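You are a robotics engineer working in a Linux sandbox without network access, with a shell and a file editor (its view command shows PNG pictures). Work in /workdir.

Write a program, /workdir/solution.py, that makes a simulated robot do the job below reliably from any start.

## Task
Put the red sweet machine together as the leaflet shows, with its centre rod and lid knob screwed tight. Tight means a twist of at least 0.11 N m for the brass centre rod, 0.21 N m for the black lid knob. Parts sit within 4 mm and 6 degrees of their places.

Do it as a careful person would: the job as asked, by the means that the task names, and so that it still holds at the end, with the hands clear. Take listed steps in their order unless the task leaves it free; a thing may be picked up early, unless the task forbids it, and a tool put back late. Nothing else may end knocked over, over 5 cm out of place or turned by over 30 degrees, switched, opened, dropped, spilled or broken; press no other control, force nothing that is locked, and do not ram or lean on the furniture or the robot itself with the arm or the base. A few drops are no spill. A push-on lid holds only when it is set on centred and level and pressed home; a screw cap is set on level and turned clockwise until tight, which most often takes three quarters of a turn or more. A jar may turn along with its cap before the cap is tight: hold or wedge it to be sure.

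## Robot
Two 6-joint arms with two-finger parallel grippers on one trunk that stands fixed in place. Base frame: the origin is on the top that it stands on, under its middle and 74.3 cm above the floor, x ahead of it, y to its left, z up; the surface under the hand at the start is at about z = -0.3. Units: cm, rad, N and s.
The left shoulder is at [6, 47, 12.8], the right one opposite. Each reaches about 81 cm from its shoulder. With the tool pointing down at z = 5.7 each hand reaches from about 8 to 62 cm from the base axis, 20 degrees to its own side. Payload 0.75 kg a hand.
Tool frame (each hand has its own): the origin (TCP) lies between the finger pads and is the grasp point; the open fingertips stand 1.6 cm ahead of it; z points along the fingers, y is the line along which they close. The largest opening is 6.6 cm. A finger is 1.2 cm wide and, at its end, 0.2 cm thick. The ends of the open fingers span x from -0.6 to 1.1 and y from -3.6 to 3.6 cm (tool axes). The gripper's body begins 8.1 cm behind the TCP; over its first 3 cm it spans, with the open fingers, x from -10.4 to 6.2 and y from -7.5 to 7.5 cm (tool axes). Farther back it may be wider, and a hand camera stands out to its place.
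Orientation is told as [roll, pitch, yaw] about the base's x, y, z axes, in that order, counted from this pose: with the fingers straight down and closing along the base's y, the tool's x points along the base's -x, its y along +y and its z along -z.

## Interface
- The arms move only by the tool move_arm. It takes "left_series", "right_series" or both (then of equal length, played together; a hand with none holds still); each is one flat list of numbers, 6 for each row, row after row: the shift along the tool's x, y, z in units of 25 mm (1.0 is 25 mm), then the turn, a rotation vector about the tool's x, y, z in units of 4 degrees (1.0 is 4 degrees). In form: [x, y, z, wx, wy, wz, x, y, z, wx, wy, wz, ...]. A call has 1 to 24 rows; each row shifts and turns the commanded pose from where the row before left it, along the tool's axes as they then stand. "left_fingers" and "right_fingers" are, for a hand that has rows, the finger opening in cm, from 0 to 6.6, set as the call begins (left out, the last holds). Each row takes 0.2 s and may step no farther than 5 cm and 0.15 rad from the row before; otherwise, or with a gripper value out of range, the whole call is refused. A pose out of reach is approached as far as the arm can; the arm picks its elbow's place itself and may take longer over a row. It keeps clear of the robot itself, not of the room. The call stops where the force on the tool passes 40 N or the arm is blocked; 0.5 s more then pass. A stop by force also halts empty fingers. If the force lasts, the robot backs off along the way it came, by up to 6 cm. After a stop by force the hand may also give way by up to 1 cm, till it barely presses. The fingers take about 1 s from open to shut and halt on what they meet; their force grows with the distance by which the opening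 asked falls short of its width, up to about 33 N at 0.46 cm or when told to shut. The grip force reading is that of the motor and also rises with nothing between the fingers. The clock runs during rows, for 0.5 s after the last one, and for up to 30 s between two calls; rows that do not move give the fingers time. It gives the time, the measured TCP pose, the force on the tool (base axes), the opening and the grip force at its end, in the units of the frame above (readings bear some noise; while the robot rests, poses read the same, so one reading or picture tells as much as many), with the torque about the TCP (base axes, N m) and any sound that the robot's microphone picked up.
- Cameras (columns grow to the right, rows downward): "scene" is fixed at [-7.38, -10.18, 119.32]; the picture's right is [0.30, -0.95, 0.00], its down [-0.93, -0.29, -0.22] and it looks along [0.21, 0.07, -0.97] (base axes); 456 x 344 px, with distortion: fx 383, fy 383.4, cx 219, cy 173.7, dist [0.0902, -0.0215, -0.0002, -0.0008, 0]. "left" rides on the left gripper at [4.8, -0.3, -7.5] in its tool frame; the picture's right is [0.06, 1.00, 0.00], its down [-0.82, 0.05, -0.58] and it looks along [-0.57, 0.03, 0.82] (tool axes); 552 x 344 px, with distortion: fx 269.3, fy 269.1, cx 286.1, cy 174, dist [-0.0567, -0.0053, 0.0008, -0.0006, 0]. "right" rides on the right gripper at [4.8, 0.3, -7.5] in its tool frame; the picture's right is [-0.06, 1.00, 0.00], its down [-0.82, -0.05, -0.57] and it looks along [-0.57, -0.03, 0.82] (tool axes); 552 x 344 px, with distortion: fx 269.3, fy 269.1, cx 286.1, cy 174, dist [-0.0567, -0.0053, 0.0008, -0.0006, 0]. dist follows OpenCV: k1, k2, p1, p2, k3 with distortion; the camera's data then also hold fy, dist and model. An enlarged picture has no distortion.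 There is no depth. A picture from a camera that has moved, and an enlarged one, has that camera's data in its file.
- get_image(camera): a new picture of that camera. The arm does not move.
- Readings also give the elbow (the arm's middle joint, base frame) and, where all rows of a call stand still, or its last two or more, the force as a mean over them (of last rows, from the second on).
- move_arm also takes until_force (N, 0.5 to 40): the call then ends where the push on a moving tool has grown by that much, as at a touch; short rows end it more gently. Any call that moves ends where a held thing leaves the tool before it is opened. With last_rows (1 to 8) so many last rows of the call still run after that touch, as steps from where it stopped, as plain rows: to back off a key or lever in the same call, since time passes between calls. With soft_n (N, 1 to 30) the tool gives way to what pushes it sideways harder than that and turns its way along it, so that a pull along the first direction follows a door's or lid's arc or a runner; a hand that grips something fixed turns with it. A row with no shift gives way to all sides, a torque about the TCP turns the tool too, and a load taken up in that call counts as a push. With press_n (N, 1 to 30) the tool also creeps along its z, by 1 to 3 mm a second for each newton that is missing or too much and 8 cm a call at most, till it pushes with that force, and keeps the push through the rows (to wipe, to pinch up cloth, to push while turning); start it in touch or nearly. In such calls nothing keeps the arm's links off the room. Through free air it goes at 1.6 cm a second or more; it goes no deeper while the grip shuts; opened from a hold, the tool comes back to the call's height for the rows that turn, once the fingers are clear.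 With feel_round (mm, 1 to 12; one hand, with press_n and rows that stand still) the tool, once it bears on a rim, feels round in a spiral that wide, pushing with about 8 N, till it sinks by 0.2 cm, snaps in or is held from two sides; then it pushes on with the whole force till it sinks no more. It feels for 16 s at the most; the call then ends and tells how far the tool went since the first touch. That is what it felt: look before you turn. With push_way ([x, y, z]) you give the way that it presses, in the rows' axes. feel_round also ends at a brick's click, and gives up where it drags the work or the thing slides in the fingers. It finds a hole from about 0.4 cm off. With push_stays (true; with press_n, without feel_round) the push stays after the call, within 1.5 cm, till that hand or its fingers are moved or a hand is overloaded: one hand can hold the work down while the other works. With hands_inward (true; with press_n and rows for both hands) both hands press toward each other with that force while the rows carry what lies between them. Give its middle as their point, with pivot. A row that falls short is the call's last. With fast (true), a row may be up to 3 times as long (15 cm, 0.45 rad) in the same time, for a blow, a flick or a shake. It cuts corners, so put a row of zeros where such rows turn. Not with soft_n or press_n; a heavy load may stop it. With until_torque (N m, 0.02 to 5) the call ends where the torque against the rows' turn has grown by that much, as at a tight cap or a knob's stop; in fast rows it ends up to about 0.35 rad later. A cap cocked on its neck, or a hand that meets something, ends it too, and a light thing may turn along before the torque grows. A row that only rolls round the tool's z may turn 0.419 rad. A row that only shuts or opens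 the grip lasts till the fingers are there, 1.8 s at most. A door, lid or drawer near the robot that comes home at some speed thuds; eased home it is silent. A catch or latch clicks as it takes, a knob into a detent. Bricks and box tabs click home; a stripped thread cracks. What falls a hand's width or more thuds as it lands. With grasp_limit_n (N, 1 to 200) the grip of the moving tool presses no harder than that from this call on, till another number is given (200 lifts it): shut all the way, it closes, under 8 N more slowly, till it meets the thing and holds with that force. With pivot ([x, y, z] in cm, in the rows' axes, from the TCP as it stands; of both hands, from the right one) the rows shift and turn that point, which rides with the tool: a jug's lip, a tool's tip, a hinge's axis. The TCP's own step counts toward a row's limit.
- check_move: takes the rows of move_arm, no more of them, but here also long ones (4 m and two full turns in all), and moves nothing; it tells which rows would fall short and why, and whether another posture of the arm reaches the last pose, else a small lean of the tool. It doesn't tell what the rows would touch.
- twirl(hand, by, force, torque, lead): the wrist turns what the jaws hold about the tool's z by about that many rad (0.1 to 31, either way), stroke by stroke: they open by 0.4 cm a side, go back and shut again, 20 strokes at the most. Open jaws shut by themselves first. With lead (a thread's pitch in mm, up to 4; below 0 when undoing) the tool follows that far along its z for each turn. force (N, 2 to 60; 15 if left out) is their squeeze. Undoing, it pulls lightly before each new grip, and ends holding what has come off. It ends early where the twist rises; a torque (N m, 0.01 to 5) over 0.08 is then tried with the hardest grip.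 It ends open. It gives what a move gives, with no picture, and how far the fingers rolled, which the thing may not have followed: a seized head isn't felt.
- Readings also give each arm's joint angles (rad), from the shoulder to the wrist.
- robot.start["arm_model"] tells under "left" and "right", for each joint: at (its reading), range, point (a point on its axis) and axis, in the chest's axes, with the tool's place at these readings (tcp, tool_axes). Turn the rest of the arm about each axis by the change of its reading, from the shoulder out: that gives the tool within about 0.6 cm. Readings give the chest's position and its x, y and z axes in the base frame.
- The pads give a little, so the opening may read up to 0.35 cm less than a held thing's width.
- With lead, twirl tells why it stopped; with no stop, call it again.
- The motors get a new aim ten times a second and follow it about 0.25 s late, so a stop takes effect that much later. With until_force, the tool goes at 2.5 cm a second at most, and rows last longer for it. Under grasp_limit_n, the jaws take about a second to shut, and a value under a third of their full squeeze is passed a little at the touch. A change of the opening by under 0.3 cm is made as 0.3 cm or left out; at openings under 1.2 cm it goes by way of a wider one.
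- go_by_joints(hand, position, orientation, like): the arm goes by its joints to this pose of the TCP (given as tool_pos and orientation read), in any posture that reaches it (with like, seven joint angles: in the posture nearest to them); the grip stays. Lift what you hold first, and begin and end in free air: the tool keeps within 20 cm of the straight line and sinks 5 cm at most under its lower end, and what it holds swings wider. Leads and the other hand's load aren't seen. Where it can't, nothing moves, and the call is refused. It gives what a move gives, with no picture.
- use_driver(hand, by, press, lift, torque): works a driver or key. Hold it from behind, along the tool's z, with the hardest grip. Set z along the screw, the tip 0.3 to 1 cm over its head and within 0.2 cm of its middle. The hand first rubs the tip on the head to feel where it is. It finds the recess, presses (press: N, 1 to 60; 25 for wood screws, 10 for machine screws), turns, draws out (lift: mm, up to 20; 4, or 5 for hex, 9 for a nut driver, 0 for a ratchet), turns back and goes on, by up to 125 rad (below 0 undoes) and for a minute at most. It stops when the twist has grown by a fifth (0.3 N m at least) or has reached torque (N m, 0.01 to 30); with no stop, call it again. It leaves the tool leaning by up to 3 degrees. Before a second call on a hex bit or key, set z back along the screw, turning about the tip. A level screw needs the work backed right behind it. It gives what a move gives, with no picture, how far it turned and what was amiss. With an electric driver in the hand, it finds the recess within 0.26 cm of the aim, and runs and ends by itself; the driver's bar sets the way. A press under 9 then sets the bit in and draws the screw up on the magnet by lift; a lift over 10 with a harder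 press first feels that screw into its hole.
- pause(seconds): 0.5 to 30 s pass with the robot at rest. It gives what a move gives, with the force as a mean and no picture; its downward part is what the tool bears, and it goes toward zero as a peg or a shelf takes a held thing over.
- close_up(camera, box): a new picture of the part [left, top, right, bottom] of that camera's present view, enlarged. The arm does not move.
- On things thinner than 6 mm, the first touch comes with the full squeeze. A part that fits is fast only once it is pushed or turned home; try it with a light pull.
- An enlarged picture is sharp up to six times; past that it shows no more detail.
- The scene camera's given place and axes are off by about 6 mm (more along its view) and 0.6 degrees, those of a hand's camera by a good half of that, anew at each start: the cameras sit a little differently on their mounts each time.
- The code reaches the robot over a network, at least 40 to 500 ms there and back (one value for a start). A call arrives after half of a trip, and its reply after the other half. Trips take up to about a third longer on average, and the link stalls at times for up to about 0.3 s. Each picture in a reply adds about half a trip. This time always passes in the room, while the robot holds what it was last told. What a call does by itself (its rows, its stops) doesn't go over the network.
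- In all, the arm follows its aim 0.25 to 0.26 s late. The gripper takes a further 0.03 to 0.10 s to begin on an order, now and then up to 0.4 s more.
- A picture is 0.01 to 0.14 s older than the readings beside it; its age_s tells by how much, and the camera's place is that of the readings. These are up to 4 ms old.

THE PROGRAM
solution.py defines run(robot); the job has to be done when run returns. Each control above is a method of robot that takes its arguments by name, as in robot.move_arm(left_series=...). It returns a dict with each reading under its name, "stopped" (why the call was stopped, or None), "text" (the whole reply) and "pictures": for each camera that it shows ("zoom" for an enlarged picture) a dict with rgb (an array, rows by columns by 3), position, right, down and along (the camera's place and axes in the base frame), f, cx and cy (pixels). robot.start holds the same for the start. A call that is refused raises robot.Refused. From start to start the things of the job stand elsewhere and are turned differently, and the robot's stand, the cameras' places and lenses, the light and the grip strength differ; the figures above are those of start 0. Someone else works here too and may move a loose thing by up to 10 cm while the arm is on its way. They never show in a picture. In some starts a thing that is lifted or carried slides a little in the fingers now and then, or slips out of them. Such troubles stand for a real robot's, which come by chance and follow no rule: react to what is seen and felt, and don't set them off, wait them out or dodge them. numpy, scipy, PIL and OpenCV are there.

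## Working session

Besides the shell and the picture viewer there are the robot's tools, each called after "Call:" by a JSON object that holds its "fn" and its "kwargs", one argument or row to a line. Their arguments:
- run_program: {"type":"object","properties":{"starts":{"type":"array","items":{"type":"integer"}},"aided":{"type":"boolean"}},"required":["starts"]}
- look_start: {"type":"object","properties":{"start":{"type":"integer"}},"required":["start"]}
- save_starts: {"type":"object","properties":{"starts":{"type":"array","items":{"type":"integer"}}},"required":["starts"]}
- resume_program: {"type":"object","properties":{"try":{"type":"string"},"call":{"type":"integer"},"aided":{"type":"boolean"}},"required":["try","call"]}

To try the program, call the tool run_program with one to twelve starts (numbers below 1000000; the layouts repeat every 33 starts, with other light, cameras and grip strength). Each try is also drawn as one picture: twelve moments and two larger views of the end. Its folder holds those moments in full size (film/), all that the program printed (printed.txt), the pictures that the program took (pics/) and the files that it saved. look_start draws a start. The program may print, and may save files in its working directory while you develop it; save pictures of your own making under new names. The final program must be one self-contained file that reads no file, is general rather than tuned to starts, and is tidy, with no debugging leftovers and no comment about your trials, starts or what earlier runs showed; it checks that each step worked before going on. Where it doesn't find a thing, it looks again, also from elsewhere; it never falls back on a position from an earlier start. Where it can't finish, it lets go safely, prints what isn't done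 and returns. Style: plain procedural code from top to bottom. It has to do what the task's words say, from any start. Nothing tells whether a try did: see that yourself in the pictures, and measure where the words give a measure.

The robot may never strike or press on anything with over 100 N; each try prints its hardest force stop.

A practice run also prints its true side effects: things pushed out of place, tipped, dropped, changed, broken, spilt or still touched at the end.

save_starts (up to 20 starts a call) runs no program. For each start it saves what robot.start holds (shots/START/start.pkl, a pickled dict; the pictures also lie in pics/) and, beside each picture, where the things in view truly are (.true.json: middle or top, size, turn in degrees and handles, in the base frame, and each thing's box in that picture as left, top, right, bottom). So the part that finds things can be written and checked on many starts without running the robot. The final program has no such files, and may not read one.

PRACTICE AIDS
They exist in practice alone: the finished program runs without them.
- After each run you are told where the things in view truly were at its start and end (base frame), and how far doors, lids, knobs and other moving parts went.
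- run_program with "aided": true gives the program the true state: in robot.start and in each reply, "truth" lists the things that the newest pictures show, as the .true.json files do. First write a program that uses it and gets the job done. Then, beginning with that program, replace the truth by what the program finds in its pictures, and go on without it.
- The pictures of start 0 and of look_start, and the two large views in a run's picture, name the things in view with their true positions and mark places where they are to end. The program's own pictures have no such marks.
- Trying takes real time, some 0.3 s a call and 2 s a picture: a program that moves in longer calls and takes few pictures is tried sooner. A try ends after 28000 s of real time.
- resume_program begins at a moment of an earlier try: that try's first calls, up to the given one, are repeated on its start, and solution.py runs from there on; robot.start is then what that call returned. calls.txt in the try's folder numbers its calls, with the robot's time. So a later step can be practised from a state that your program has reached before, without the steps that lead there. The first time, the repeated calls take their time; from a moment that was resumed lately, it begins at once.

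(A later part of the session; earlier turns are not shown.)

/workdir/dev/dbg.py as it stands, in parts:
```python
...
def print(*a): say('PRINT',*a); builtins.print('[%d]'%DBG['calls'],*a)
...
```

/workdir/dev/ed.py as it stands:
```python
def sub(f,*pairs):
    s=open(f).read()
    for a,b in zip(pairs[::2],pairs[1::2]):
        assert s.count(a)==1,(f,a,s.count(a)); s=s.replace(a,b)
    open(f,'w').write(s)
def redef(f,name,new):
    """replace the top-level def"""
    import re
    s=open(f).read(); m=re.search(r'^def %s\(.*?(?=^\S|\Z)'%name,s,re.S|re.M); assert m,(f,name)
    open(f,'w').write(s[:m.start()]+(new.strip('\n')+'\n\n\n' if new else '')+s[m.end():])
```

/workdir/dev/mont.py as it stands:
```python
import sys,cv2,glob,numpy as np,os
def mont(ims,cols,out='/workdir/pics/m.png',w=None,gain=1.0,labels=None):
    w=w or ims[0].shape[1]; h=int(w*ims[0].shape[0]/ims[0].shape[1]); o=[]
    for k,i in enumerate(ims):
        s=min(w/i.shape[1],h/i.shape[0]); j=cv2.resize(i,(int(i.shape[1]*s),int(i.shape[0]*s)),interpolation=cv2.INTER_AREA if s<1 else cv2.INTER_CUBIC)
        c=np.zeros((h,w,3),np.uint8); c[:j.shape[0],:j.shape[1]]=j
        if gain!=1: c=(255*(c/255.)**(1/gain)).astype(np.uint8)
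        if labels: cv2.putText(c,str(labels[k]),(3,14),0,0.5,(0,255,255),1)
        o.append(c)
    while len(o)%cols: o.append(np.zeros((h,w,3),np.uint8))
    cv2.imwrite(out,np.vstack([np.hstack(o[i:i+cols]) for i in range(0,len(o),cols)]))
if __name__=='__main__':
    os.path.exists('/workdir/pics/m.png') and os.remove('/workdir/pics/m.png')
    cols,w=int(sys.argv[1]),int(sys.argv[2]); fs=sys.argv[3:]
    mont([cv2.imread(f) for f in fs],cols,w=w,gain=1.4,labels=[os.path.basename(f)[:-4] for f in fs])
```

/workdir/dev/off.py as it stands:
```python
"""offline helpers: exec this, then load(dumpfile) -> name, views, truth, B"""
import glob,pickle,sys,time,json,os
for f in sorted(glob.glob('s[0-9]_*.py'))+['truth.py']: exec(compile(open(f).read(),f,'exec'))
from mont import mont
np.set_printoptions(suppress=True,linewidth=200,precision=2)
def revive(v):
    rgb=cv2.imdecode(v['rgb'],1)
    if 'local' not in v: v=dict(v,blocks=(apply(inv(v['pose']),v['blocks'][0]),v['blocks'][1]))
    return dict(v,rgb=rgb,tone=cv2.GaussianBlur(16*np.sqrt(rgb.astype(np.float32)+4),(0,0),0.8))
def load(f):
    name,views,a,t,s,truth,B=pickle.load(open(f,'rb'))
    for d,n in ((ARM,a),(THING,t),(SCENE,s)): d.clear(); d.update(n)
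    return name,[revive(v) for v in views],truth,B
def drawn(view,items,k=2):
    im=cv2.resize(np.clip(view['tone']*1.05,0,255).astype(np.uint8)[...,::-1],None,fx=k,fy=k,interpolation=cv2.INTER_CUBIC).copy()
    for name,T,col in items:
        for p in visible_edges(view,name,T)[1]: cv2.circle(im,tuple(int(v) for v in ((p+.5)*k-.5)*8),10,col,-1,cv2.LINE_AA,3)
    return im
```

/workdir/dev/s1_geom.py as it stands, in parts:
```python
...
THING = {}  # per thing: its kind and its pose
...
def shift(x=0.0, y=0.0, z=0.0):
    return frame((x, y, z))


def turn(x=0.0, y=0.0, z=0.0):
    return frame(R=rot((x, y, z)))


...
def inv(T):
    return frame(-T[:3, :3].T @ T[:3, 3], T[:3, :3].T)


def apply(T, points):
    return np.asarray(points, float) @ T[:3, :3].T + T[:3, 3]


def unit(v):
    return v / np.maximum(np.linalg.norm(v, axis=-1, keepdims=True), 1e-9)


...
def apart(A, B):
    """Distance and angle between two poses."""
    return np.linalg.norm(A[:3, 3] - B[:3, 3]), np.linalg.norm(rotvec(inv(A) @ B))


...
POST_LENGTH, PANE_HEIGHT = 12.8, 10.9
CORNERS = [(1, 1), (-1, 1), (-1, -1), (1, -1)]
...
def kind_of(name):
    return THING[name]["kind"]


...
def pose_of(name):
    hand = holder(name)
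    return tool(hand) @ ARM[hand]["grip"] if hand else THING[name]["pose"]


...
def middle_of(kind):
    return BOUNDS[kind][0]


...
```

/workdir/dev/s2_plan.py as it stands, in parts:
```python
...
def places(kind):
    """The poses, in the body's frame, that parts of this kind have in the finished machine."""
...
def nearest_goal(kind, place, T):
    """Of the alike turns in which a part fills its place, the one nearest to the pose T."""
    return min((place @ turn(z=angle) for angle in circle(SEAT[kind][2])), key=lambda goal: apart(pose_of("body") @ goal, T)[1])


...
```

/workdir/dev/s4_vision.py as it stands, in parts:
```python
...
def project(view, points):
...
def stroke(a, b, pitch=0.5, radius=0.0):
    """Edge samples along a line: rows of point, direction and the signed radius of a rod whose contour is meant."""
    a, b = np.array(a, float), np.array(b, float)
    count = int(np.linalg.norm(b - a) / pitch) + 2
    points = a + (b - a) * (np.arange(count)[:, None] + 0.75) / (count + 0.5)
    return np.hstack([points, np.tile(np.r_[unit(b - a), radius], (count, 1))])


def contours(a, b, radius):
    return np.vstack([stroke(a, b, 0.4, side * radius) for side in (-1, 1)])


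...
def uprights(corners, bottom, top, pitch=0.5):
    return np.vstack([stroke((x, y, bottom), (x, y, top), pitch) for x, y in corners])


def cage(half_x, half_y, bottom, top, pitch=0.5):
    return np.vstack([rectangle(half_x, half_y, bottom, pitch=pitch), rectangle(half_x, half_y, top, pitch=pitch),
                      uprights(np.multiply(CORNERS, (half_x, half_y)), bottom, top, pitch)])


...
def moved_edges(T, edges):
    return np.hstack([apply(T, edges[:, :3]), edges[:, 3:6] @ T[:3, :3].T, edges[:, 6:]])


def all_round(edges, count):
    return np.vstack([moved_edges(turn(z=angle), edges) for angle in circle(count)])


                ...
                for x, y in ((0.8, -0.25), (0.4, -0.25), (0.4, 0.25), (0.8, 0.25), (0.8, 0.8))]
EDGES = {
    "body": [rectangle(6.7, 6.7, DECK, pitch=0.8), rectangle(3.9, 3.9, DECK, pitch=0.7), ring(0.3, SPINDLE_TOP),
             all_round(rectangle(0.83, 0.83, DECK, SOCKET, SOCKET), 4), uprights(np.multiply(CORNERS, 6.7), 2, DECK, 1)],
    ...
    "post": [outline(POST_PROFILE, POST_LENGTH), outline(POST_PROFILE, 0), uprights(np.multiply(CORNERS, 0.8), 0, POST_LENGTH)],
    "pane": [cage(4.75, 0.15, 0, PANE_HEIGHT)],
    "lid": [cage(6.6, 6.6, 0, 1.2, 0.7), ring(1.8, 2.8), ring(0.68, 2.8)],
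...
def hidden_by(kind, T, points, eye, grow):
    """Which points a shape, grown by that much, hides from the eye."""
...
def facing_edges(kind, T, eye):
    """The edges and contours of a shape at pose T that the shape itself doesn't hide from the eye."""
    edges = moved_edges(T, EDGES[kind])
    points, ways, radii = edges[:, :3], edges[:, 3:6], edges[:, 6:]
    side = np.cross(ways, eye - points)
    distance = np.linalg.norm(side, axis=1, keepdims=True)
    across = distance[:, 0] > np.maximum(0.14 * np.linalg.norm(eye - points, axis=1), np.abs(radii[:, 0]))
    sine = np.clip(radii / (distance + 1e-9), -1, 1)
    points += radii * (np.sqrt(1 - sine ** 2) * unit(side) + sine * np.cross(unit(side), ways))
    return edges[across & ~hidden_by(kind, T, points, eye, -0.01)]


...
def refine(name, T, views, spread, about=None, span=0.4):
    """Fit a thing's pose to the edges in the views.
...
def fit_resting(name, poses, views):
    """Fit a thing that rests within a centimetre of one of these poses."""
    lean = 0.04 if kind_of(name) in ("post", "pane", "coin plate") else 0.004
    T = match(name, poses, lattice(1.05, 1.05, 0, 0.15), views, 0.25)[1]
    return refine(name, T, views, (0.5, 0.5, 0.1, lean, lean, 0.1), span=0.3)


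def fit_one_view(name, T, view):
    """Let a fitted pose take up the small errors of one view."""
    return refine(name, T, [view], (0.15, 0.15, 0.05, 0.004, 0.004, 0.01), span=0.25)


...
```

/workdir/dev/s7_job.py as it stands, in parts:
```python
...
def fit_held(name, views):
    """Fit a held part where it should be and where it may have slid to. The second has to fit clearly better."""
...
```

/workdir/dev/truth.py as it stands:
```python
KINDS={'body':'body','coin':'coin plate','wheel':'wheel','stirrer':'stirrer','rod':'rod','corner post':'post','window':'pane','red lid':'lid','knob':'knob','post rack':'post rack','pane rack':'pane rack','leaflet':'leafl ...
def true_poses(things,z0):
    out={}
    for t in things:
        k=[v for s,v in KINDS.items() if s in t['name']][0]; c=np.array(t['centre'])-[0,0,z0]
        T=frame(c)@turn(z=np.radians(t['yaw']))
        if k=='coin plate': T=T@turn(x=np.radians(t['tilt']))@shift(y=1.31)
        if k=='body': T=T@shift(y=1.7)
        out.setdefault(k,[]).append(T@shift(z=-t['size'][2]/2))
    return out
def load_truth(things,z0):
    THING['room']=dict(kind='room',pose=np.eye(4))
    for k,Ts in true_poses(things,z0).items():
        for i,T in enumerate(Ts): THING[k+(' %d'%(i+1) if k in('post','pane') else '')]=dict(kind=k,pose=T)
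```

View /workdir/pics/m.png

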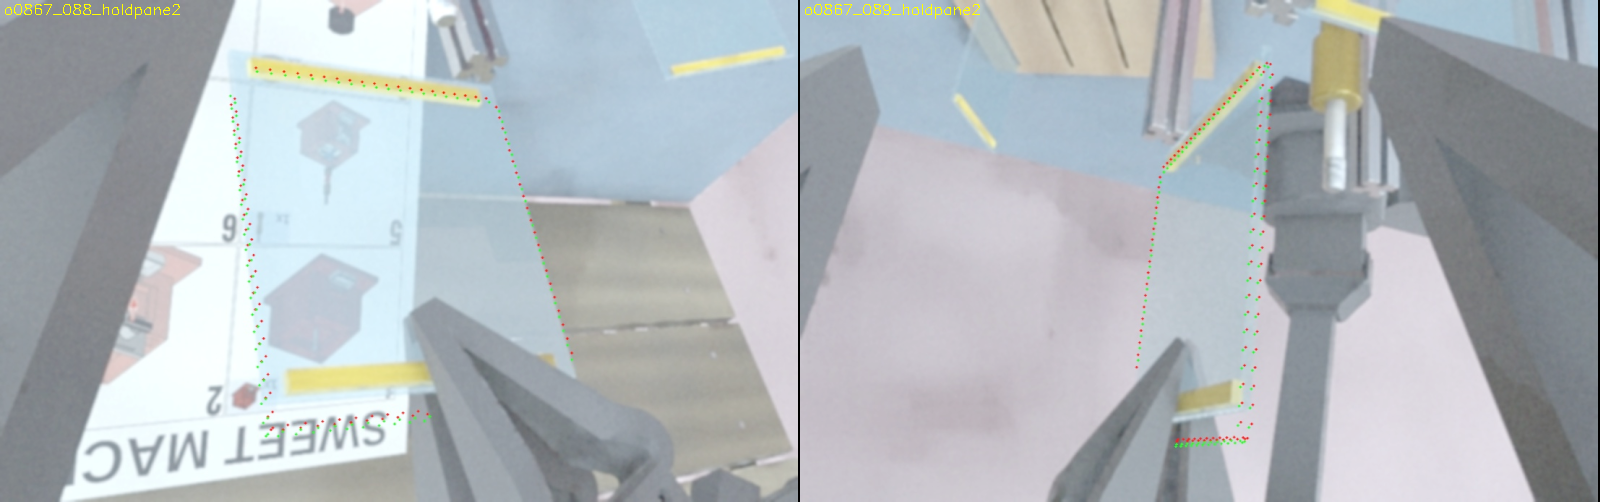

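```bash
cd /workdir/dev; cat > a.py <<'E'
exec(open('off.py').read())
acc=[];W=[]
xs=np.arange(-5.5,5.5,.02); zs=np.arange(11.6,-.7,-.02)
G=np.stack(np.broadcast_arrays(xs[None],0,zs[:,None]),-1)
for f in sorted(glob.glob('../runs/034_start*/d*_rest.pkl')):
    n=pickle.load(open(f,'rb'))[0]
    if not n.startswith('pane ') or 'rack' in n or int(f[-13:-9])<400: continue
    name,views,truth,B=load(f)
    T=fit_resting(name,THING[name]['poses'],views)['pose']
    v=views[-1]; r=fit_one_view(name,T,v); T=r['pose']
    d=unit(v['pose'][:3,3]-apply(T,(0,0,5)))@T[:3,1]
    if r['share']<.85 or abs(d)<.5: continue
    p=project(v,apply(T,G+(0,.15*np.sign(d),0))).astype(np.float32)
    acc.append(cv2.remap(v['rgb'],p[...,0],p[...,1],1).astype(float)); 
print(len(acc))
m=np.median(acc,0); y=(m[...,0]+m[...,1])/2-m[...,2]
pz=y[:,100:450].mean(1); t=(pz.max()+np.median(pz))/2; print(zs[1:][np.diff((pz>t)*1)!=0])
px=y[(zs>10.2)&(zs<10.5)].mean(0); t=(px.max()+px.min())/2; print(xs[1:][np.diff((px>t)*1)!=0])
mont([m.astype(np.uint8)[...,::-1],acc[0].astype(np.uint8)[...,::-1]],2,w=350)
E
python3 a.py
```

```text
8
[10.86 10.18]
[-4.1   4.12]
```

View /workdir/pics/m.png

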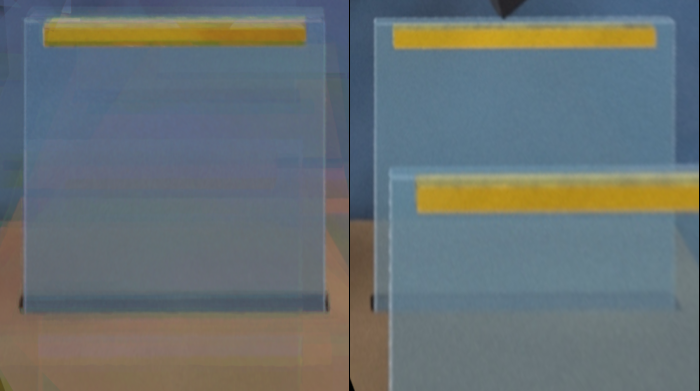

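```bash
cd /workdir/dev; python3 - <<'E'
from ed import *
sub('s4_vision.py','''    "pane": [cage(4.75, 0.15, 0, PANE_HEIGHT)],''','''    "pane": [cage(4.75, 0.15, 0, PANE_HEIGHT), all_round(YELLOW_STRIP, 2),
             all_round(moved_edges(shift(z=PANE_HEIGHT) @ turn(y=np.pi), YELLOW_STRIP), 2)],''',
'''EDGES = {
    "body"''','''YELLOW_STRIP = np.vstack([stroke((-4.1, 0.15, 0.7), (4.1, 0.15, 0.7), 0.4), uprights([(-4.1, 0.15), (4.1, 0.15)], 0.1, 0.7, 0.2)])
EDGES = {
    "body"''')
E
cat >> off.py <<'E'
def err(name,T,truth,B):
    k=kind_of(name); key=[s for s,v in KINDS.items() if v==k][0]
    mine=apply(inv(pose_of('body'))@T,(0,-1.31,2.75) if k=='coin plate' else middle_of(k))
    c=[mine-apply(inv(B),t['centre']) for t in truth if key in t['name']]
    return min(c,key=np.linalg.norm,default=np.full(3,np.nan))
def dumps(pattern,kinds=None):
    for f in sorted(glob.glob('../runs/'+pattern+'.pkl')):
        n=pickle.load(open(f,'rb'))[0]
        if kinds is None or n.rstrip(' 1234') in kinds: yield (f[8:-4].replace('_start','/'),)+load(f)
E
cat > a.py <<'E'
exec(open('off.py').read())
NEW=EDGES['pane']; OLD=cage(4.75,.15,0,PANE_HEIGHT)
for lab in ('held','insp'):
  R={0:[],1:[]}
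  for f,name,views,truth,B in dumps('034*/d*_'+lab,['pane']):
    o=[]
    for i,E in enumerate((OLD,NEW)):
        EDGES['pane']=E
        if lab=='held': r=fit_held(name,views)
        else:
            P=min((pose_of('body')@nearest_goal('pane',p,pose_of(name)) for p in places('pane')),key=lambda P:apart(P,pose_of(name))[0])
            r=refine(name,P,views,(0.2, 0.2, 0.3, 0.02, 0.02, 0.05),P,.3)
        e=err(name,r['pose'],truth,B); R[i].append(np.r_[e,r['share']]); o.append(R[i][-1])
    if np.abs(np.array(o)[:,:3]).max()>.2: print(f,*o)
  for i in R: v=np.array(R[i]); v=v[np.abs(v).max(1)<3]; print(lab,i,len(v),v.mean(0),v.std(0),v.min(0),v.max(0))
E
python3 a.py
```

```text
034/39/d0867_held [-0.07 -0.    0.87  0.68] [-0.07 -0.    0.12  0.71]
034/39/d1006_held [ 0.04 -0.02  0.9   0.62] [ 0.02 -0.05  0.14  0.74]
034/39/d1116_held [-0.03  0.    0.27  0.73] [-0.09 -0.    0.09  0.71]
034/39/d1130_held [-0.02 -0.02  0.13  0.74] [ 0.02 -0.03  0.39  0.68]
034/47/d1053_held [0.22 0.04 0.19 0.67] [0.23 0.04 0.19 0.63]
034/48/d0819_held [ 0.22 -0.02  0.11  0.62] [0.21 0.   0.2  0.53]
034/51/d0818_held [-0.08  0.05  0.21  0.8 ] [-0.08  0.05  0.22  0.75]
held 0 32 [ 0.04 -0.    0.1   0.75] [0.08 0.05 0.22 0.08] [-0.08 -0.11 -0.1   0.6 ] [0.22 0.09 0.9  0.94]
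held 1 32 [0.03 0.   0.07 0.69] [0.08 0.04 0.09 0.07] [-0.09 -0.1  -0.07  0.53] [0.23 0.1  0.39 0.84]
034/39/d0842_insp [-0.32  0.03  0.21  0.78] [-0.13  0.3   0.06  0.8 ]
034/55/d0795_insp [ 0.05 -0.25 -0.03  0.79] [-0.   -0.13 -0.01  0.75]
insp 0 21 [ 0.01  0.01 -0.    0.79] [0.12 0.07 0.08 0.12] [-0.32 -0.25 -0.18  0.57] [0.19 0.11 0.21 0.97]
insp 1 21 [0.02 0.01 0.02 0.79] [0.06 0.08 0.02 0.07] [-0.13 -0.13 -0.04  0.65] [0.17 0.3  0.06 0.94]
```

```bash
cd /workdir/dev; cat > a.py <<'E'
exec(open('off.py').read())
NEW=EDGES['pane']; EDGES['pane']=cage(4.75,.15,0,PANE_HEIGHT)
xs=np.arange(-5.5,5.5,.02); zs=np.r_[np.arange(11.6,9.5,-.02),np.arange(1.6,-.7,-.02)]
G=np.stack(np.broadcast_arrays(xs[None],0,zs[:,None]),-1); ims=[];L=[]
for f,name,views,truth,B in dumps('034*/d*_held',['pane']):
    r=fit_held(name,views); T=r['pose']
    if r['share']<.78: continue
    for v in views:
        w=unit(v['pose'][:3,3]-apply(T,(0,0,0.5)))@T[:3,:3]
        if abs(w[1])<.45: continue
        p=project(v,apply(T,G+(0,.15*np.sign(w[1]),0))).astype(np.float32)
        im=cv2.remap(v['rgb'],p[...,0],p[...,1],1)[...,::-1].copy()
        for z in (0,.7,10.2,10.9): im[np.abs(zs-z).argmin(),::12]=(0,0,255)
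        ims.append(im); L.append('%.2f'%(w[2]/abs(w[1])))
mont(ims[:9],3,labels=L,gain=1.4)
E
python3 a.py
```

```text
(no output)
```

View /workdir/pics/m.png

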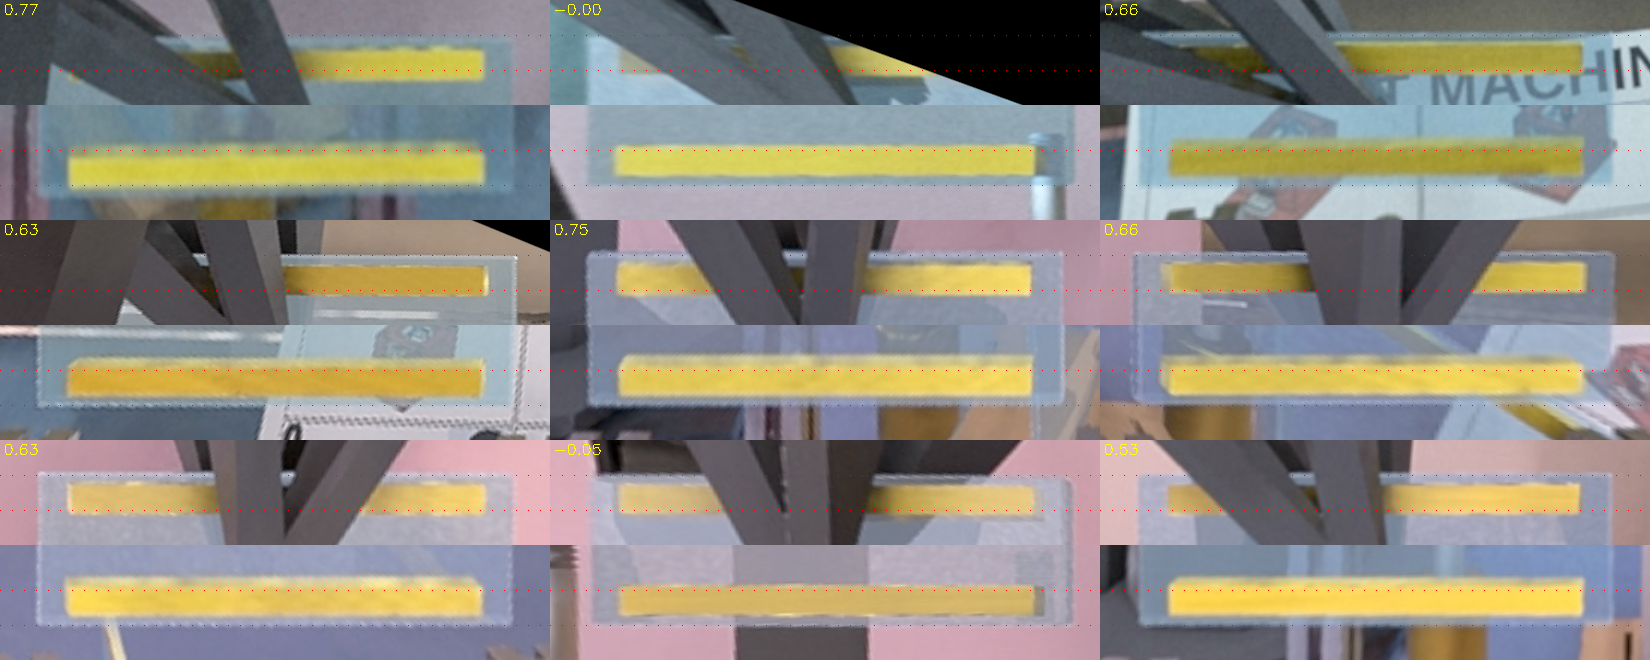

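```bash
cd /workdir/dev; python3 - <<'E'
from ed import *
sub('s4_vision.py','''    "pane": [cage(4.75, 0.15, 0, PANE_HEIGHT), all_round(YELLOW_STRIP, 2),
             all_round(moved_edges(shift(z=PANE_HEIGHT) @ turn(y=np.pi), YELLOW_STRIP), 2)],''',
'''    "pane": [cage(4.75, 0.15, 0, PANE_HEIGHT)] + [contours((-4.1, 0, z), (4.1, 0, z), 0.32) for z in YELLOW_BARS]
            + [uprights(np.multiply(CORNERS, (4.15, 0.16)), z - 0.3, z + 0.3, 0.2) for z in YELLOW_BARS],''',
'''YELLOW_STRIP = np.vstack([stroke((-4.1, 0.15, 0.7), (4.1, 0.15, 0.7), 0.4), uprights([(-4.1, 0.15), (4.1, 0.15)], 0.1, 0.7, 0.2)])''','YELLOW_BARS = (0.5, PANE_HEIGHT - 0.5)',
'''    return edges[across & ~hidden_by(kind, T, points, eye, -0.01)]''',
'''    shows_through = (radii[:, 0] != 0) & (kind == "pane")
    return edges[across & (shows_through | ~hidden_by(kind, T, points, eye, -0.01))]''')
E
cat > a.py <<'E'
exec(open('off.py').read())
NEW=EDGES['pane']; OLD=cage(4.75,.15,0,PANE_HEIGHT)
for lab in ('held','insp','rest'):
  R={0:[],1:[]}
  for f,name,views,truth,B in dumps('034*/d*_'+lab,['pane']):
    o=[]
    for i,E in enumerate((OLD,NEW)):
        EDGES['pane']=E
        if lab=='held': r=fit_held(name,views)
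        elif lab=='rest': r=fit_one_view(name,fit_resting(name,THING[name]['poses'],views)['pose'],views[-1])
        else:
            P=min((pose_of('body')@nearest_goal('pane',p,pose_of(name)) for p in places('pane')),key=lambda P:apart(P,pose_of(name))[0])
            r=refine(name,P,views,(0.2, 0.2, 0.3, 0.02, 0.02, 0.05),P,.3)
        e=err(name,r['pose'],truth,B); R[i].append(np.r_[e,r['share']]); o.append(R[i][-1])
    if np.abs(np.array(o)[:,:3]).max()>(.45 if lab=='rest' else .2) or np.array(o)[:,3].min()<.58: print(f,len(views),*o)
  for i in R: v=np.array(R[i]); v=v[np.abs(v).max(1)<3]; print(lab,i,len(v),v.mean(0),v.std(0),v.min(0),v.max(0))
E
python3 a.py
```

```text
034/39/d0867_held 2 [-0.07 -0.    0.87  0.68] [-0.09 -0.01  0.13  0.74]
034/39/d1006_held 2 [ 0.04 -0.02  0.9   0.62] [-0.   -0.04  0.13  0.66]
034/39/d1116_held 2 [-0.03  0.    0.27  0.73] [-0.09 -0.    0.1   0.72]
034/47/d0914_held 2 [ 0.07 -0.    0.04  0.67] [0.22 0.01 0.17 0.78]
034/47/d1053_held 2 [0.22 0.04 0.19 0.67] [0.24 0.04 0.08 0.81]
034/48/d0819_held 3 [ 0.22 -0.02  0.11  0.62] [0.16 0.05 0.02 0.6 ]
034/51/d0818_held 3 [-0.08  0.05  0.21  0.8 ] [-0.06  0.06 -0.01  0.79]
held 0 32 [ 0.04 -0.    0.1   0.75] [0.08 0.05 0.22 0.08] [-0.08 -0.11 -0.1   0.6 ] [0.22 0.09 0.9  0.94]
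held 1 32 [0.03 0.   0.05 0.73] [0.09 0.05 0.06 0.07] [-0.09 -0.1  -0.04  0.6 ] [0.24 0.07 0.18 0.9 ]
034/39/d0842_insp 2 [-0.32  0.03  0.21  0.78] [-0.22 -0.09  0.13  0.82]
034/41/d1075_insp 2 [0.19 0.02 0.   0.57] [ 0.13  0.1  -0.02  0.63]
034/55/d0795_insp 2 [ 0.05 -0.25 -0.03  0.79] [-0.04 -0.13  0.    0.8 ]
insp 0 21 [ 0.01  0.01 -0.    0.79] [0.12 0.07 0.08 0.12] [-0.32 -0.25 -0.18  0.57] [0.19 0.11 0.21 0.97]
insp 1 21 [0.02 0.01 0.02 0.75] [0.09 0.07 0.06 0.09] [-0.22 -0.13 -0.14  0.61] [0.19 0.1  0.13 0.92]
034/39/d0114_rest 2 [-0.09 -0.29  0.06  0.81] [-0.1  -0.31  0.04  0.55]
034/39/d0124_rest 2 [-0.08 -0.25 -0.12  0.82] [-0.17 -0.33 -0.05  0.53]
034/39/d0774_rest 2 [-0.05 -0.23  0.01  1.  ] [-0.06 -0.23  0.04  0.55]
034/41/d0113_rest 2 [ 0.1   0.21 -0.01  0.7 ] [0.08 0.21 0.03 0.58]
034/41/d0792_rest 2 [ 0.1   0.24 -0.11  0.78] [ 0.09  0.24 -0.13  0.55]
034/41/d0864_rest 2 [0.15 0.26 0.14 0.82] [0.16 0.25 0.14 0.57]
034/41/d0937_rest 2 [-0.    0.26  0.14  0.75] [0.01 0.26 0.22 0.55]
034/45/d0734_rest 2 [-0.16 -0.11 -0.03  0.84] [-0.17 -0.1  -0.05  0.52]
034/48/d0725_rest 1 [0.14 0.11 0.03 0.91] [0.18 0.13 0.   0.56]
034/48/d0945_rest 2 [ 0.39  0.1  -0.12  0.92] [ 0.42  0.09 -0.1   0.57]
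034/51/d0872_rest 2 [ 0.01  0.1  -0.05  0.4 ] [-0.03 -0.14 -0.02  0.59]
034/51/d0904_rest 2 [ 0.1   0.   -0.06  0.63] [-0.05 -0.26 -0.06  0.49]
034/51/d0909_rest 2 [ 0.05 -0.09  0.04  0.81] [ 0.06 -0.09  0.06  0.53]
034/51/d0983_rest 2 [ 0.03 -0.12 -0.16  0.87] [ 0.04 -0.11 -0.02  0.56]
034/55/d0108_rest 2 [-0.01 -0.55 -0.14  0.89] [ 0.   -0.57 -0.06  0.68]
034/55/d0120_rest 2 [-0.03 -0.47 -0.03  0.82] [-0.09 -0.51 -0.09  0.68]
034/55/d0873_rest 2 [-0.24  0.    0.08  0.92] [-0.25 -0.1   0.15  0.5 ]
rest 0 78 [ 0.01 -0.03 -0.05  0.86] [0.13 0.19 0.08 0.1 ] [-0.27 -0.55 -0.25  0.4 ] [0.39 0.26 0.14 1.  ]
rest 1 78 [ 0.03 -0.04 -0.03  0.69] [0.15 0.19 0.08 0.11] [-0.26 -0.57 -0.25  0.49] [0.42 0.29 0.22 0.97]
```

```bash
cd /workdir/dev; python3 - <<'E'
from ed import *
sub('s4_vision.py','''    "pane": [cage(4.75, 0.15, 0, PANE_HEIGHT)] + [contours((-4.1, 0, z), (4.1, 0, z), 0.32) for z in YELLOW_BARS]
            + [uprights(np.multiply(CORNERS, (4.15, 0.16)), z - 0.3, z + 0.3, 0.2) for z in YELLOW_BARS],''',
'''    "pane": [cage(4.75, 0.15, 0, PANE_HEIGHT)] + [cage(4.15, 0.16, top - 0.6, top) for top in YELLOW_BAR_TOPS],''',
'YELLOW_BARS = (0.5, PANE_HEIGHT - 0.5)','YELLOW_BAR_TOPS = (0.8, PANE_HEIGHT - 0.2)',
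'''    shows_through = (radii[:, 0] != 0) & (kind == "pane")
    return edges[across & (shows_through | ~hidden_by(kind, T, points, eye, -0.01))]''',
'''    seen_through = (kind == "pane") & np.isin(EDGES[kind][:, 2], YELLOW_BAR_TOPS)  # a bar's outline is its far upper edge
    return edges[across & (hidden_by(kind, T, points, eye, -0.01) == seen_through)]''')
E
python3 a.py
```

```text
034/39/d0867_held 2 [-0.07 -0.    0.87  0.68] [-0.08 -0.01  0.14  0.73]
034/39/d1006_held 2 [ 0.04 -0.02  0.9   0.62] [ 0.   -0.04  0.16  0.68]
034/39/d1116_held 2 [-0.03  0.    0.27  0.73] [-0.09 -0.    0.1   0.73]
034/47/d0914_held 2 [ 0.07 -0.    0.04  0.67] [0.21 0.02 0.16 0.75]
034/47/d1053_held 2 [0.22 0.04 0.19 0.67] [0.24 0.04 0.09 0.77]
034/48/d0819_held 3 [ 0.22 -0.02  0.11  0.62] [ 0.19  0.02 -0.01  0.58]
034/51/d0818_held 3 [-0.08  0.05  0.21  0.8 ] [-0.03  0.06 -0.02  0.76]
held 0 32 [ 0.04 -0.    0.1   0.75] [0.08 0.05 0.22 0.08] [-0.08 -0.11 -0.1   0.6 ] [0.22 0.09 0.9  0.94]
held 1 32 [0.04 0.   0.05 0.76] [0.08 0.05 0.06 0.07] [-0.09 -0.1  -0.04  0.58] [0.24 0.07 0.17 0.97]
034/39/d0842_insp 2 [-0.32  0.03  0.21  0.78] [-0.14  0.1  -0.07  0.74]
034/41/d0931_insp 2 [ 0.15  0.04 -0.06  0.73] [ 0.21  0.05 -0.03  0.66]
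034/41/d1075_insp 2 [0.19 0.02 0.   0.57] [ 0.14  0.14 -0.04  0.65]
034/55/d0795_insp 2 [ 0.05 -0.25 -0.03  0.79] [-0.06 -0.12 -0.01  0.84]
insp 0 21 [ 0.01  0.01 -0.    0.79] [0.12 0.07 0.08 0.12] [-0.32 -0.25 -0.18  0.57] [0.19 0.11 0.21 0.97]
insp 1 21 [0.02 0.01 0.02 0.79] [0.08 0.06 0.04 0.09] [-0.14 -0.12 -0.08  0.63] [0.21 0.14 0.07 0.94]
034/45/d0804_rest 2 [-0.2   0.01 -0.13  0.89] [-0.04  0.06 -0.29  0.41]
034/51/d0872_rest 2 [ 0.01  0.1  -0.05  0.4 ] [-0.02 -0.14 -0.03  0.97]
034/51/d0904_rest 2 [ 0.1   0.   -0.06  0.63] [-0.04 -0.27 -0.06  0.46]
034/55/d0108_rest 2 [-0.01 -0.55 -0.14  0.89] [-0.01 -0.56 -0.12  0.78]
034/55/d0120_rest 2 [-0.03 -0.47 -0.03  0.82] [-0.01 -0.46 -0.    0.77]
rest 0 78 [ 0.01 -0.03 -0.05  0.86] [0.13 0.19 0.08 0.1 ] [-0.27 -0.55 -0.25  0.4 ] [0.39 0.26 0.14 1.  ]
rest 1 78 [ 0.02 -0.03 -0.02  0.83] [0.14 0.19 0.08 0.11] [-0.26 -0.56 -0.29  0.41] [0.37 0.26 0.14 1.  ]
```

```bash
cd /workdir/dev; cat > st.py <<'E'
"""st.py run : insertion attempts per part"""
import sys,glob,re
for f in sorted(glob.glob('../runs/%s_start*/log.txt'%sys.argv[1])):
    o=''
    for l in open(f):
        p=l.split()
        if p[1]=='hold': o+=' '+p[2][:4]+':'
        if p[1]=='low': o+=(re.findall(r' (-?[\d.]+)\|',l) or ['?'])[-1][:-1]+','
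        if p[1]=='BODY': o+=' MOVED'
        if p[1] in('STOP','SOUND'): o+=' '+l.strip()[:70]
    print(f.split('start')[1][:-8],o)
E
python3 st.py 034; cat > a.py <<'E'
exec(open('off.py').read())
ims=[]
for g in ('034_start45/d0804_rest','034_start51/d0904_rest'):
  for f,name,views,truth,B in dumps(g):
    a=fit_resting(name,THING[name]['poses'],views); r=fit_one_view(name,a['pose'],views[-1]); print(a['share'],r['share'])
    ims+=[drawn(v,[(name,a['pose'],(0,0,255)),(name,r['pose'],(0,255,0))]) for v in views]
mont(ims,2,w=800,gain=1.3)
E
python3 a.py
```

```text
39  coin:4.3,4.3,2.0, whee: whee:0.0, stir:0.1, rod:-0.0, post:0.0, post:0.0, post:-0.0, post:0.0, pane:0.0, pane:0.8,0.8,11.8,11.7,0.7,11.7, pane:0.9,11.2,11.2,10.6,10.7,10.8, pane: pane:0.6,0.6,0.6,0.6,0.6,11.0, pane:0.9,11.1,11.1,11.0,10.9,10.9, pane:
41 -0.0, coin:1.8, whee:0.0, stir: stir: stir: stir:0.0, rod:-0.0, post:0.0, post:0.0, post:0.0, post:0.0, pane:-0.0, pane:-0.0, pane:0.0, pane:0.0, lid:0.0, knob:-0.0,
45  coin:1.7, whee:0.0, stir:0.0, rod:-0.0, post:0.0, post:0.0, post:0.0, post:0.0, pane:0.1, pane:0.0, pane:0.0, pane:0.0, lid:0.1, knob:-0.0,
47 0.0, coin:1.8, whee: whee: whee:0.0, stir:2.5,0.0, rod:0.0, post:0.0, post:1.8,1.8,1.8,1.8,1.7,1.7, post:0.0, post:0.0, post:0.0, pane:2.3,2.2,10.8,2.2,10.8,10.7, pane:
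48  coin:1.8, whee:0.0, stir:-0.0, rod:0.0, post:0.0, post:0.0, post:0.0, post:0.0, pane:0.0, pane:0.2, pane:-0.0, pane: pane:0.0, lid:0.0, knob:-0.0,
51  coin:4.4,1.6, whee:0.0, stir:0.0, rod:-0.0, post:0.0, post:0.0, post:0.0, post:0.0, pane:11.9,0.0, pane:0.2, pane:12.0,0.0, pane:0.0, lid:0.0, knob:-0.1,
55  coin:1.7, whee:0.0, stir:0.0, rod:-0.1, post:-0.0, post:0.0, post:0.0, post:0.0, pane:-0.0, pane:-0.0, pane:0.0, pane:0.0, lid:-0.0, knob:0.0,
0.6625 0.41237113402061853
0.6798561151079137 0.46153846153846156
```

View /workdir/pics/m.png

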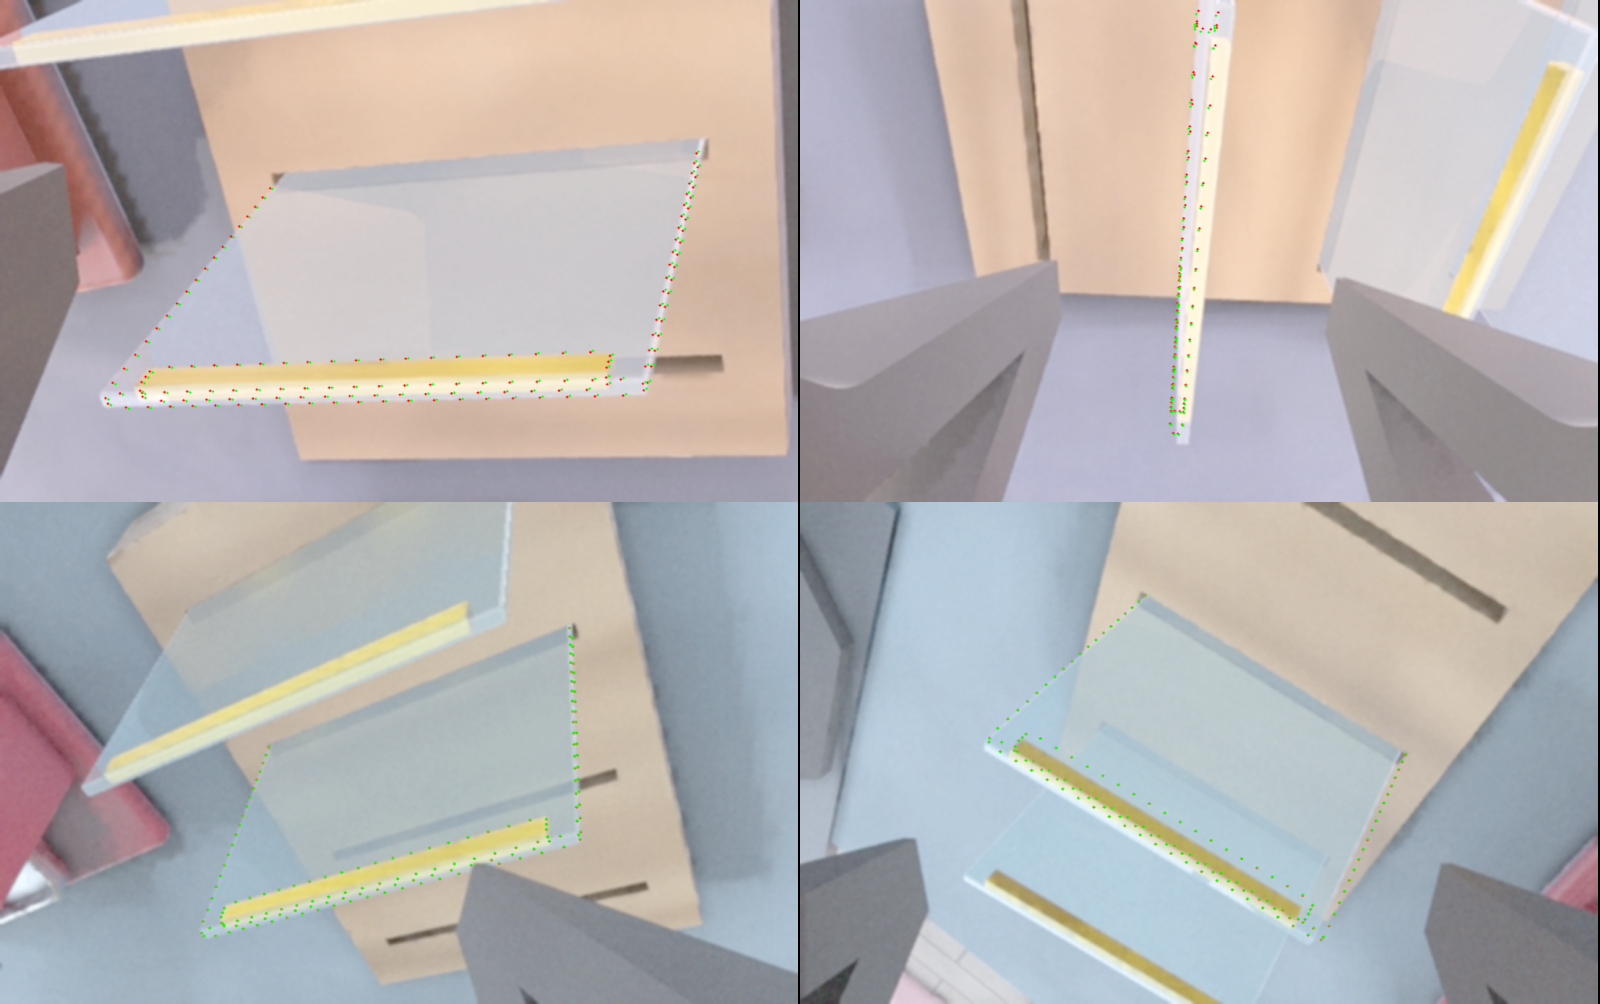

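```bash
cd /workdir/dev; cat > lg.py <<'E'
"""lg.py run start from to [width]"""
import sys,re
w=int(sys.argv[5]) if len(sys.argv)>5 else 200
for l in open('../runs/%s_start%s/log.txt'%tuple(sys.argv[1:3])):
    n=int(l[1:l.index(']')]); l=l.rstrip()
    if int(sys.argv[3])<=n<=int(sys.argv[4]): print(l if len(l)<=w else l[:w//3]+' .. '+l[-2*w//3:])
E
python3 lg.py 034 47 645 775 240| grep -v settled; echo; python3 lg.py 034 39 165 235 300 | grep -v settled
```

```text
[652]   low (-2 -12 2.46|2)(2 0 2.38|6)(-1 -6 1.97|6)(2 2 1.84|5)(3 4 1.79|6)(4 4 1.79|6)(6 7 1.80|10)(6 9 1.81|6)(8 9 1.81|10)(8 10 1.81|11)
[670]   low (11 -12 2.38|5)(10 -3 2.21|6)(2 -10 2.16|3)(-5 -10 2.13|-6)(-2 -5 2.27|-6)(-6 16 2.22|5)(-11 4 1.95|6)(-6 1 1.95|-3)(3 7 1.92|5)(0 7 1.79|6)(0 5 1.79|8)(2 5 1.81|7)(2 6 1.81|9)(1 6 1.81|10)(1 5 1.80|11)(2 7 1.80|12)
[682]   low (10 -12 2.53|7)(7 -4 2.47|5)(3 1 2.11|-0)(1 2 1.94|5)(0 -2 1.80|6)(0 -3 1.81|7)(1 0 1.81|9)(1 0 1.78|8)(2 0 1.78|10)(1 1 1.81|10)(3 5 1.82|13)
[693]   low (1 -12 2.38|7)(3 -9 2.33|7)(6 0 2.09|2)(6 0 1.80|6)(5 0 1.79|6)(8 0 1.81|8)(7 -1 1.81|4)(8 0 1.81|9)(7 0 1.80|10)(8 1 1.80|11)
[708]   low (16 -24 2.44|0)(7 -18 2.44|-0)(9 0 2.25|2)(9 0 2.25|3)(-5 -1 2.09|6)(0 8 2.06|5)(0 8 2.06|5)(-4 1 1.83|5)(-4 2 1.79|5)(-6 3 1.79|4)(-4 7 1.79|8)(-3 8 1.80|8)(-4 8 1.80|10)(-1 8 1.79|11)
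[719]   low (11 -8 2.40|6)(-3 -3 2.20|-0)(-1 6 2.19|5)(-2 0 1.83|7)(-3 -1 1.81|6)(-1 3 1.80|7)(-1 1 1.78|8)(2 3 1.79|6)(1 3 1.79|3)(2 4 1.79|11)
[720] PRINT Trying again: the post 2 doesn't go into its seat
[737] hold post 2 bo:0.98/181 bo:0.95/183 bo:0.94/105 po:0.52/131 po:0.83/214 (-0.19 -0.02 -0.17|0.1 1.0 0.0) TRUE [ 5.28 -5.19 18.25] yaw -90 tilt 0  err [0.07 0.02 0.09]
[761]   low (6 -8 2.66|5)(3 -1 2.35|7)(-14 0 2.17|6)(-14 0 2.17|3)(-5 -6 2.17|-0 .. 1|4)(0 -2 0.76|5)(0 -4 0.65|5)(0 -4 0.45|5)(2 -2 0.30|5)(-1 -5 0.11|5)(0 -2 0.01|6)(0 -1 0.01|4)(-1 -2 0.02|8)(0 0 0.03|9)(0 2 0.02|9)(3 4 0.02|12)(4 7 0.02|12)
[771] inspect post 2 bo:0.96/152 bo:0.85/118 po:0.83/202 (0.08 0.17 0.01|-1.2 0.8 -0.4) TRUE [ 5.08 -5.18 15.05] yaw -90 tilt 0  err [ 0.13 -0.03  0.11]
[771]   off goal (-0.02 0.00 0.06|0.2 0.1 -0.3)
[771] CHECKPOINT post t=0 real=2463
[772] PICK post 3 left tilt 45 [0.  0.  9.5]
[775] look post 3 po:0.87/108 po:0.88/109 (-0.03 -0.10 -0.15|0.3 -0.1 1.3) TRUE [14.42 -4.1   6.95] yaw -3 tilt 0  err [ 0.16  0.11 -0.09]

[165] look coin plate co:0.83/139 co:0.95/80 (-0.04 -0.02 -0.06|-0.4 0.1 -0.6) TRUE [ 5.03 13.53  1.45] yaw 114 tilt 40  err [-0.09 -0.05 -0.03]
[174]   width 5.88
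[188] hold coin plate bo:0.89/148 bo:0.82/181 bo:1.00/22 co:0.63/80 co:0.79/101 (0.00 0.03 -0.03|1.6 -0.1 0.6) TRUE [-0.13 -8.2  14.95] yaw 0 tilt 0  err [ 0.05 -0.1  -0.01]
[201]   low (0 -28 6.11|2)(-8 -32 5.76|4)(0 -28 5.34|3)(-2 -29 4.92|1)(0 -26 4.69|1)(-2 -27 4.47|-3)(-8 -17 4.45|-2)(0 -10 4.42|-3)(2 -7 4.41|-1)(5 -5 4.40|3)(12 -5 4.38|5)(17 -3 4.37|9)
[213]   low (-1 -29 6.01|0)(1 -26 5.83|2)(2 -35 5.36|2)(1 -35 5.10|2)(6 -28 4.89|2)(-4 -11 4.61|2)(-7 -5 4.47|-0)(-6 -8 4.41|2)(-3 -6 4.40|4)(0 -4 4.38|6)(7 -3 4.35|9)
[235]   low (-1 -28 6.09|1)(-7 -32 5.59|2)(-1 -31 5.34|1)(0 -26 5.04|2)(1 -25 4.83|2)(-2 -25 4.67|0) ..  4.45|-3)(0 -3 4.47|-3)(0 -3 4.47|-1)(2 0 4.26|-1)(10 -1 4.16|3)(8 -2 4.13|6)(7 -1 3.90|3)(6 -3 3.72|2)(10 -2 3.52|4)(10 -4 3.30|3)(8 -4 2.74|3)(8 -6 2.17|4)(8 -13 2.08|6)(8 -13 2.08|8)(8 -15 2.08|11)
```

```bash
cd /workdir/dev; python3 lg.py 034 47 610 645 240| grep -v settled; python3 mont.py 3 600 ../runs/034_start47/o06[34]*hold*.jpg; python3 lg.py 034 47 250 300 200| grep -v -E "settled|low"; python3 lg.py 034 41 290 350 200| grep -v -E "settled|low"
```

```text
[618] inspect post 1 bo:0.90/158 bo:0.90/152 po:0.70/170 (-0.02 -0.02 0.02|1.1 1.4 -2.4) TRUE [ 5.14  5.22 15.05] yaw 0 tilt 0  err [ 0.04 -0.05  0.08]
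[618]   off goal (-0.01 0.03 0.03|0.1 0.2 -2.4)
[618] CHECKPOINT post t=0 real=2000
[618] PICK post 2 right tilt 8 [0.  0.  9.5]
[620] look post 2 po:0.82/102 po:0.82/102 (-0.11 -0.12 -0.12|-0.5 0.6 -0.7) TRUE [21.75  2.14  6.95] yaw -3 tilt 0  err [ 0.26  0.25 -0.09]
[623] look post 2 po:0.74/165 po:0.75/75 (0.20 0.16 0.07|0.8 -0.5 0.4) TRUE [21.75  2.14  6.95] yaw -3 tilt 0  err [ 0.05  0.1  -0.02]
[627]   width 1.55
[640] hold post 2 bo:0.95/165 bo:0.94/171 bo:0.90/95 po:0.68/167 po:0.68/167 (0.09 0.08 0.03|0.0 -0.7 0.9) TRUE [ 4.98 -5.28 18.45] yaw -90 tilt 1  err [0.09 0.12 0.09]
[253] inspect coin plate bo:0.97/229 bo:0.97/255 co:0.92/85 (-0.09 -0.08 -1.86|1.9 -0.2 0.7) TRUE [-0.03 -8.4   7.65] yaw 0 tilt 1  err [ 0.02 -0.01  0.12]
[253]   off goal (-0.02 0.05 0.06|1.6 -0.1 0.3)
[253] CHECKPOINT coin plate t=0 real=882
[253] PICK wheel left tilt 0 [0.   0.   1.75]
[255] look wheel wh:0.83/177 wh:0.83/176 (0.02 0.02 -0.07|0.0 0.0 0.3) TRUE [-15.16  -0.37   1.15] yaw -10 tilt 0  err [-0.1  -0.11  0.02]
[258] look wheel wh:0.66/269 wh:0.78/151 (-0.03 0.05 0.05|-0.0 -0.1 0.0) TRUE [-15.16  -0.37   1.15] yaw -10 tilt 0  err [-0.13 -0.15  0.07]
[262]   width 2.14
[269] hold wheel bo:0.85/160 (-0.03 -0.04 -0.07|-0.0 0.0 -0.0) TRUE [ 0.16 -0.   15.95] yaw -126 tilt 1  err [-0.18 -0.02  0.15]
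[269] PRINT Trying again: no clear way for the right arm
[285] hold wheel bo:0.85/174 bo:0.86/204 bo:0.92/71 wh:0.75/330 wh:0.75/328 (0.04 0.04 -0.07|-0.6 0.9 -5.2) TRUE [ 0.06 -0.   16.15] yaw -126 tilt 1  err [-0.02 -0.01  0.1 ]
[285] PRINT Trying again: the wheel has slid in the fingers
[299] hold wheel bo:0.87/168 bo:0.87/212 bo:0.96/82 wh:0.81/364 wh:0.82/371 (-0.02 -0.02 -0.26|-1.2 1.8 -1.6) TRUE [-0.04 -0.1  16.15] yaw -122 tilt 2  err [-0.08  0.01  0.03]
[295] inspect wheel bo:0.93/216 bo:0.84/185 wh:0.74/232 (0.05 0.08 -0.04|-0.4 0.1 1.0) TRUE [0.01 0.1  9.95] yaw -119 tilt 0  err [ 0.   -0.05 -0.05]
[295]   off goal (0.01 0.05 0.00|-0.0 -0.2 0.8)
[295] CHECKPOINT wheel t=0 real=967
[295] PICK stirrer left tilt 8 [0.  0.  1.3]
[297] look stirrer st:0.84/102 st:0.85/103 (-0.08 -0.08 0.08|-0.0 0.2 0.1) TRUE [-13.43   2.4    0.75] yaw -1 tilt 0  err [ 0.07 -0.01  0.09]
[300] look stirrer st:0.59/141 st:0.79/93 (0.08 0.07 -0.06|0.0 0.1 -0.1) TRUE [-13.43   2.4    0.75] yaw -1 tilt 0  err [0.   0.07 0.02]
[309]   width 2.16
[316] hold stirrer bo:0.92/219 (-0.00 -0.00 -0.00|0.0 0.0 0.0) TRUE [-0.09 -0.   16.25] yaw -87 tilt 1  err [ 0.11  0.06 -0.04]
[316] PRINT Trying again: no clear way for the right arm
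[329] hold stirrer bo:0.91/212 (-0.00 0.00 -0.01|0.0 -0.0 0.0) TRUE [-0.08 -0.1  16.15] yaw -87 tilt 1  err [ 0.05  0.08 -0.02]
[329] PRINT Trying again: no clear way for the right arm
[338] hold stirrer  (-0.00 -0.00 0.00|0.0 0.0 0.0) TRUE [-0.08 -0.1  16.15] yaw -87 tilt 1  err [0.1  0.01 0.02]
[338] PRINT Trying again: no clear way for the right arm
```

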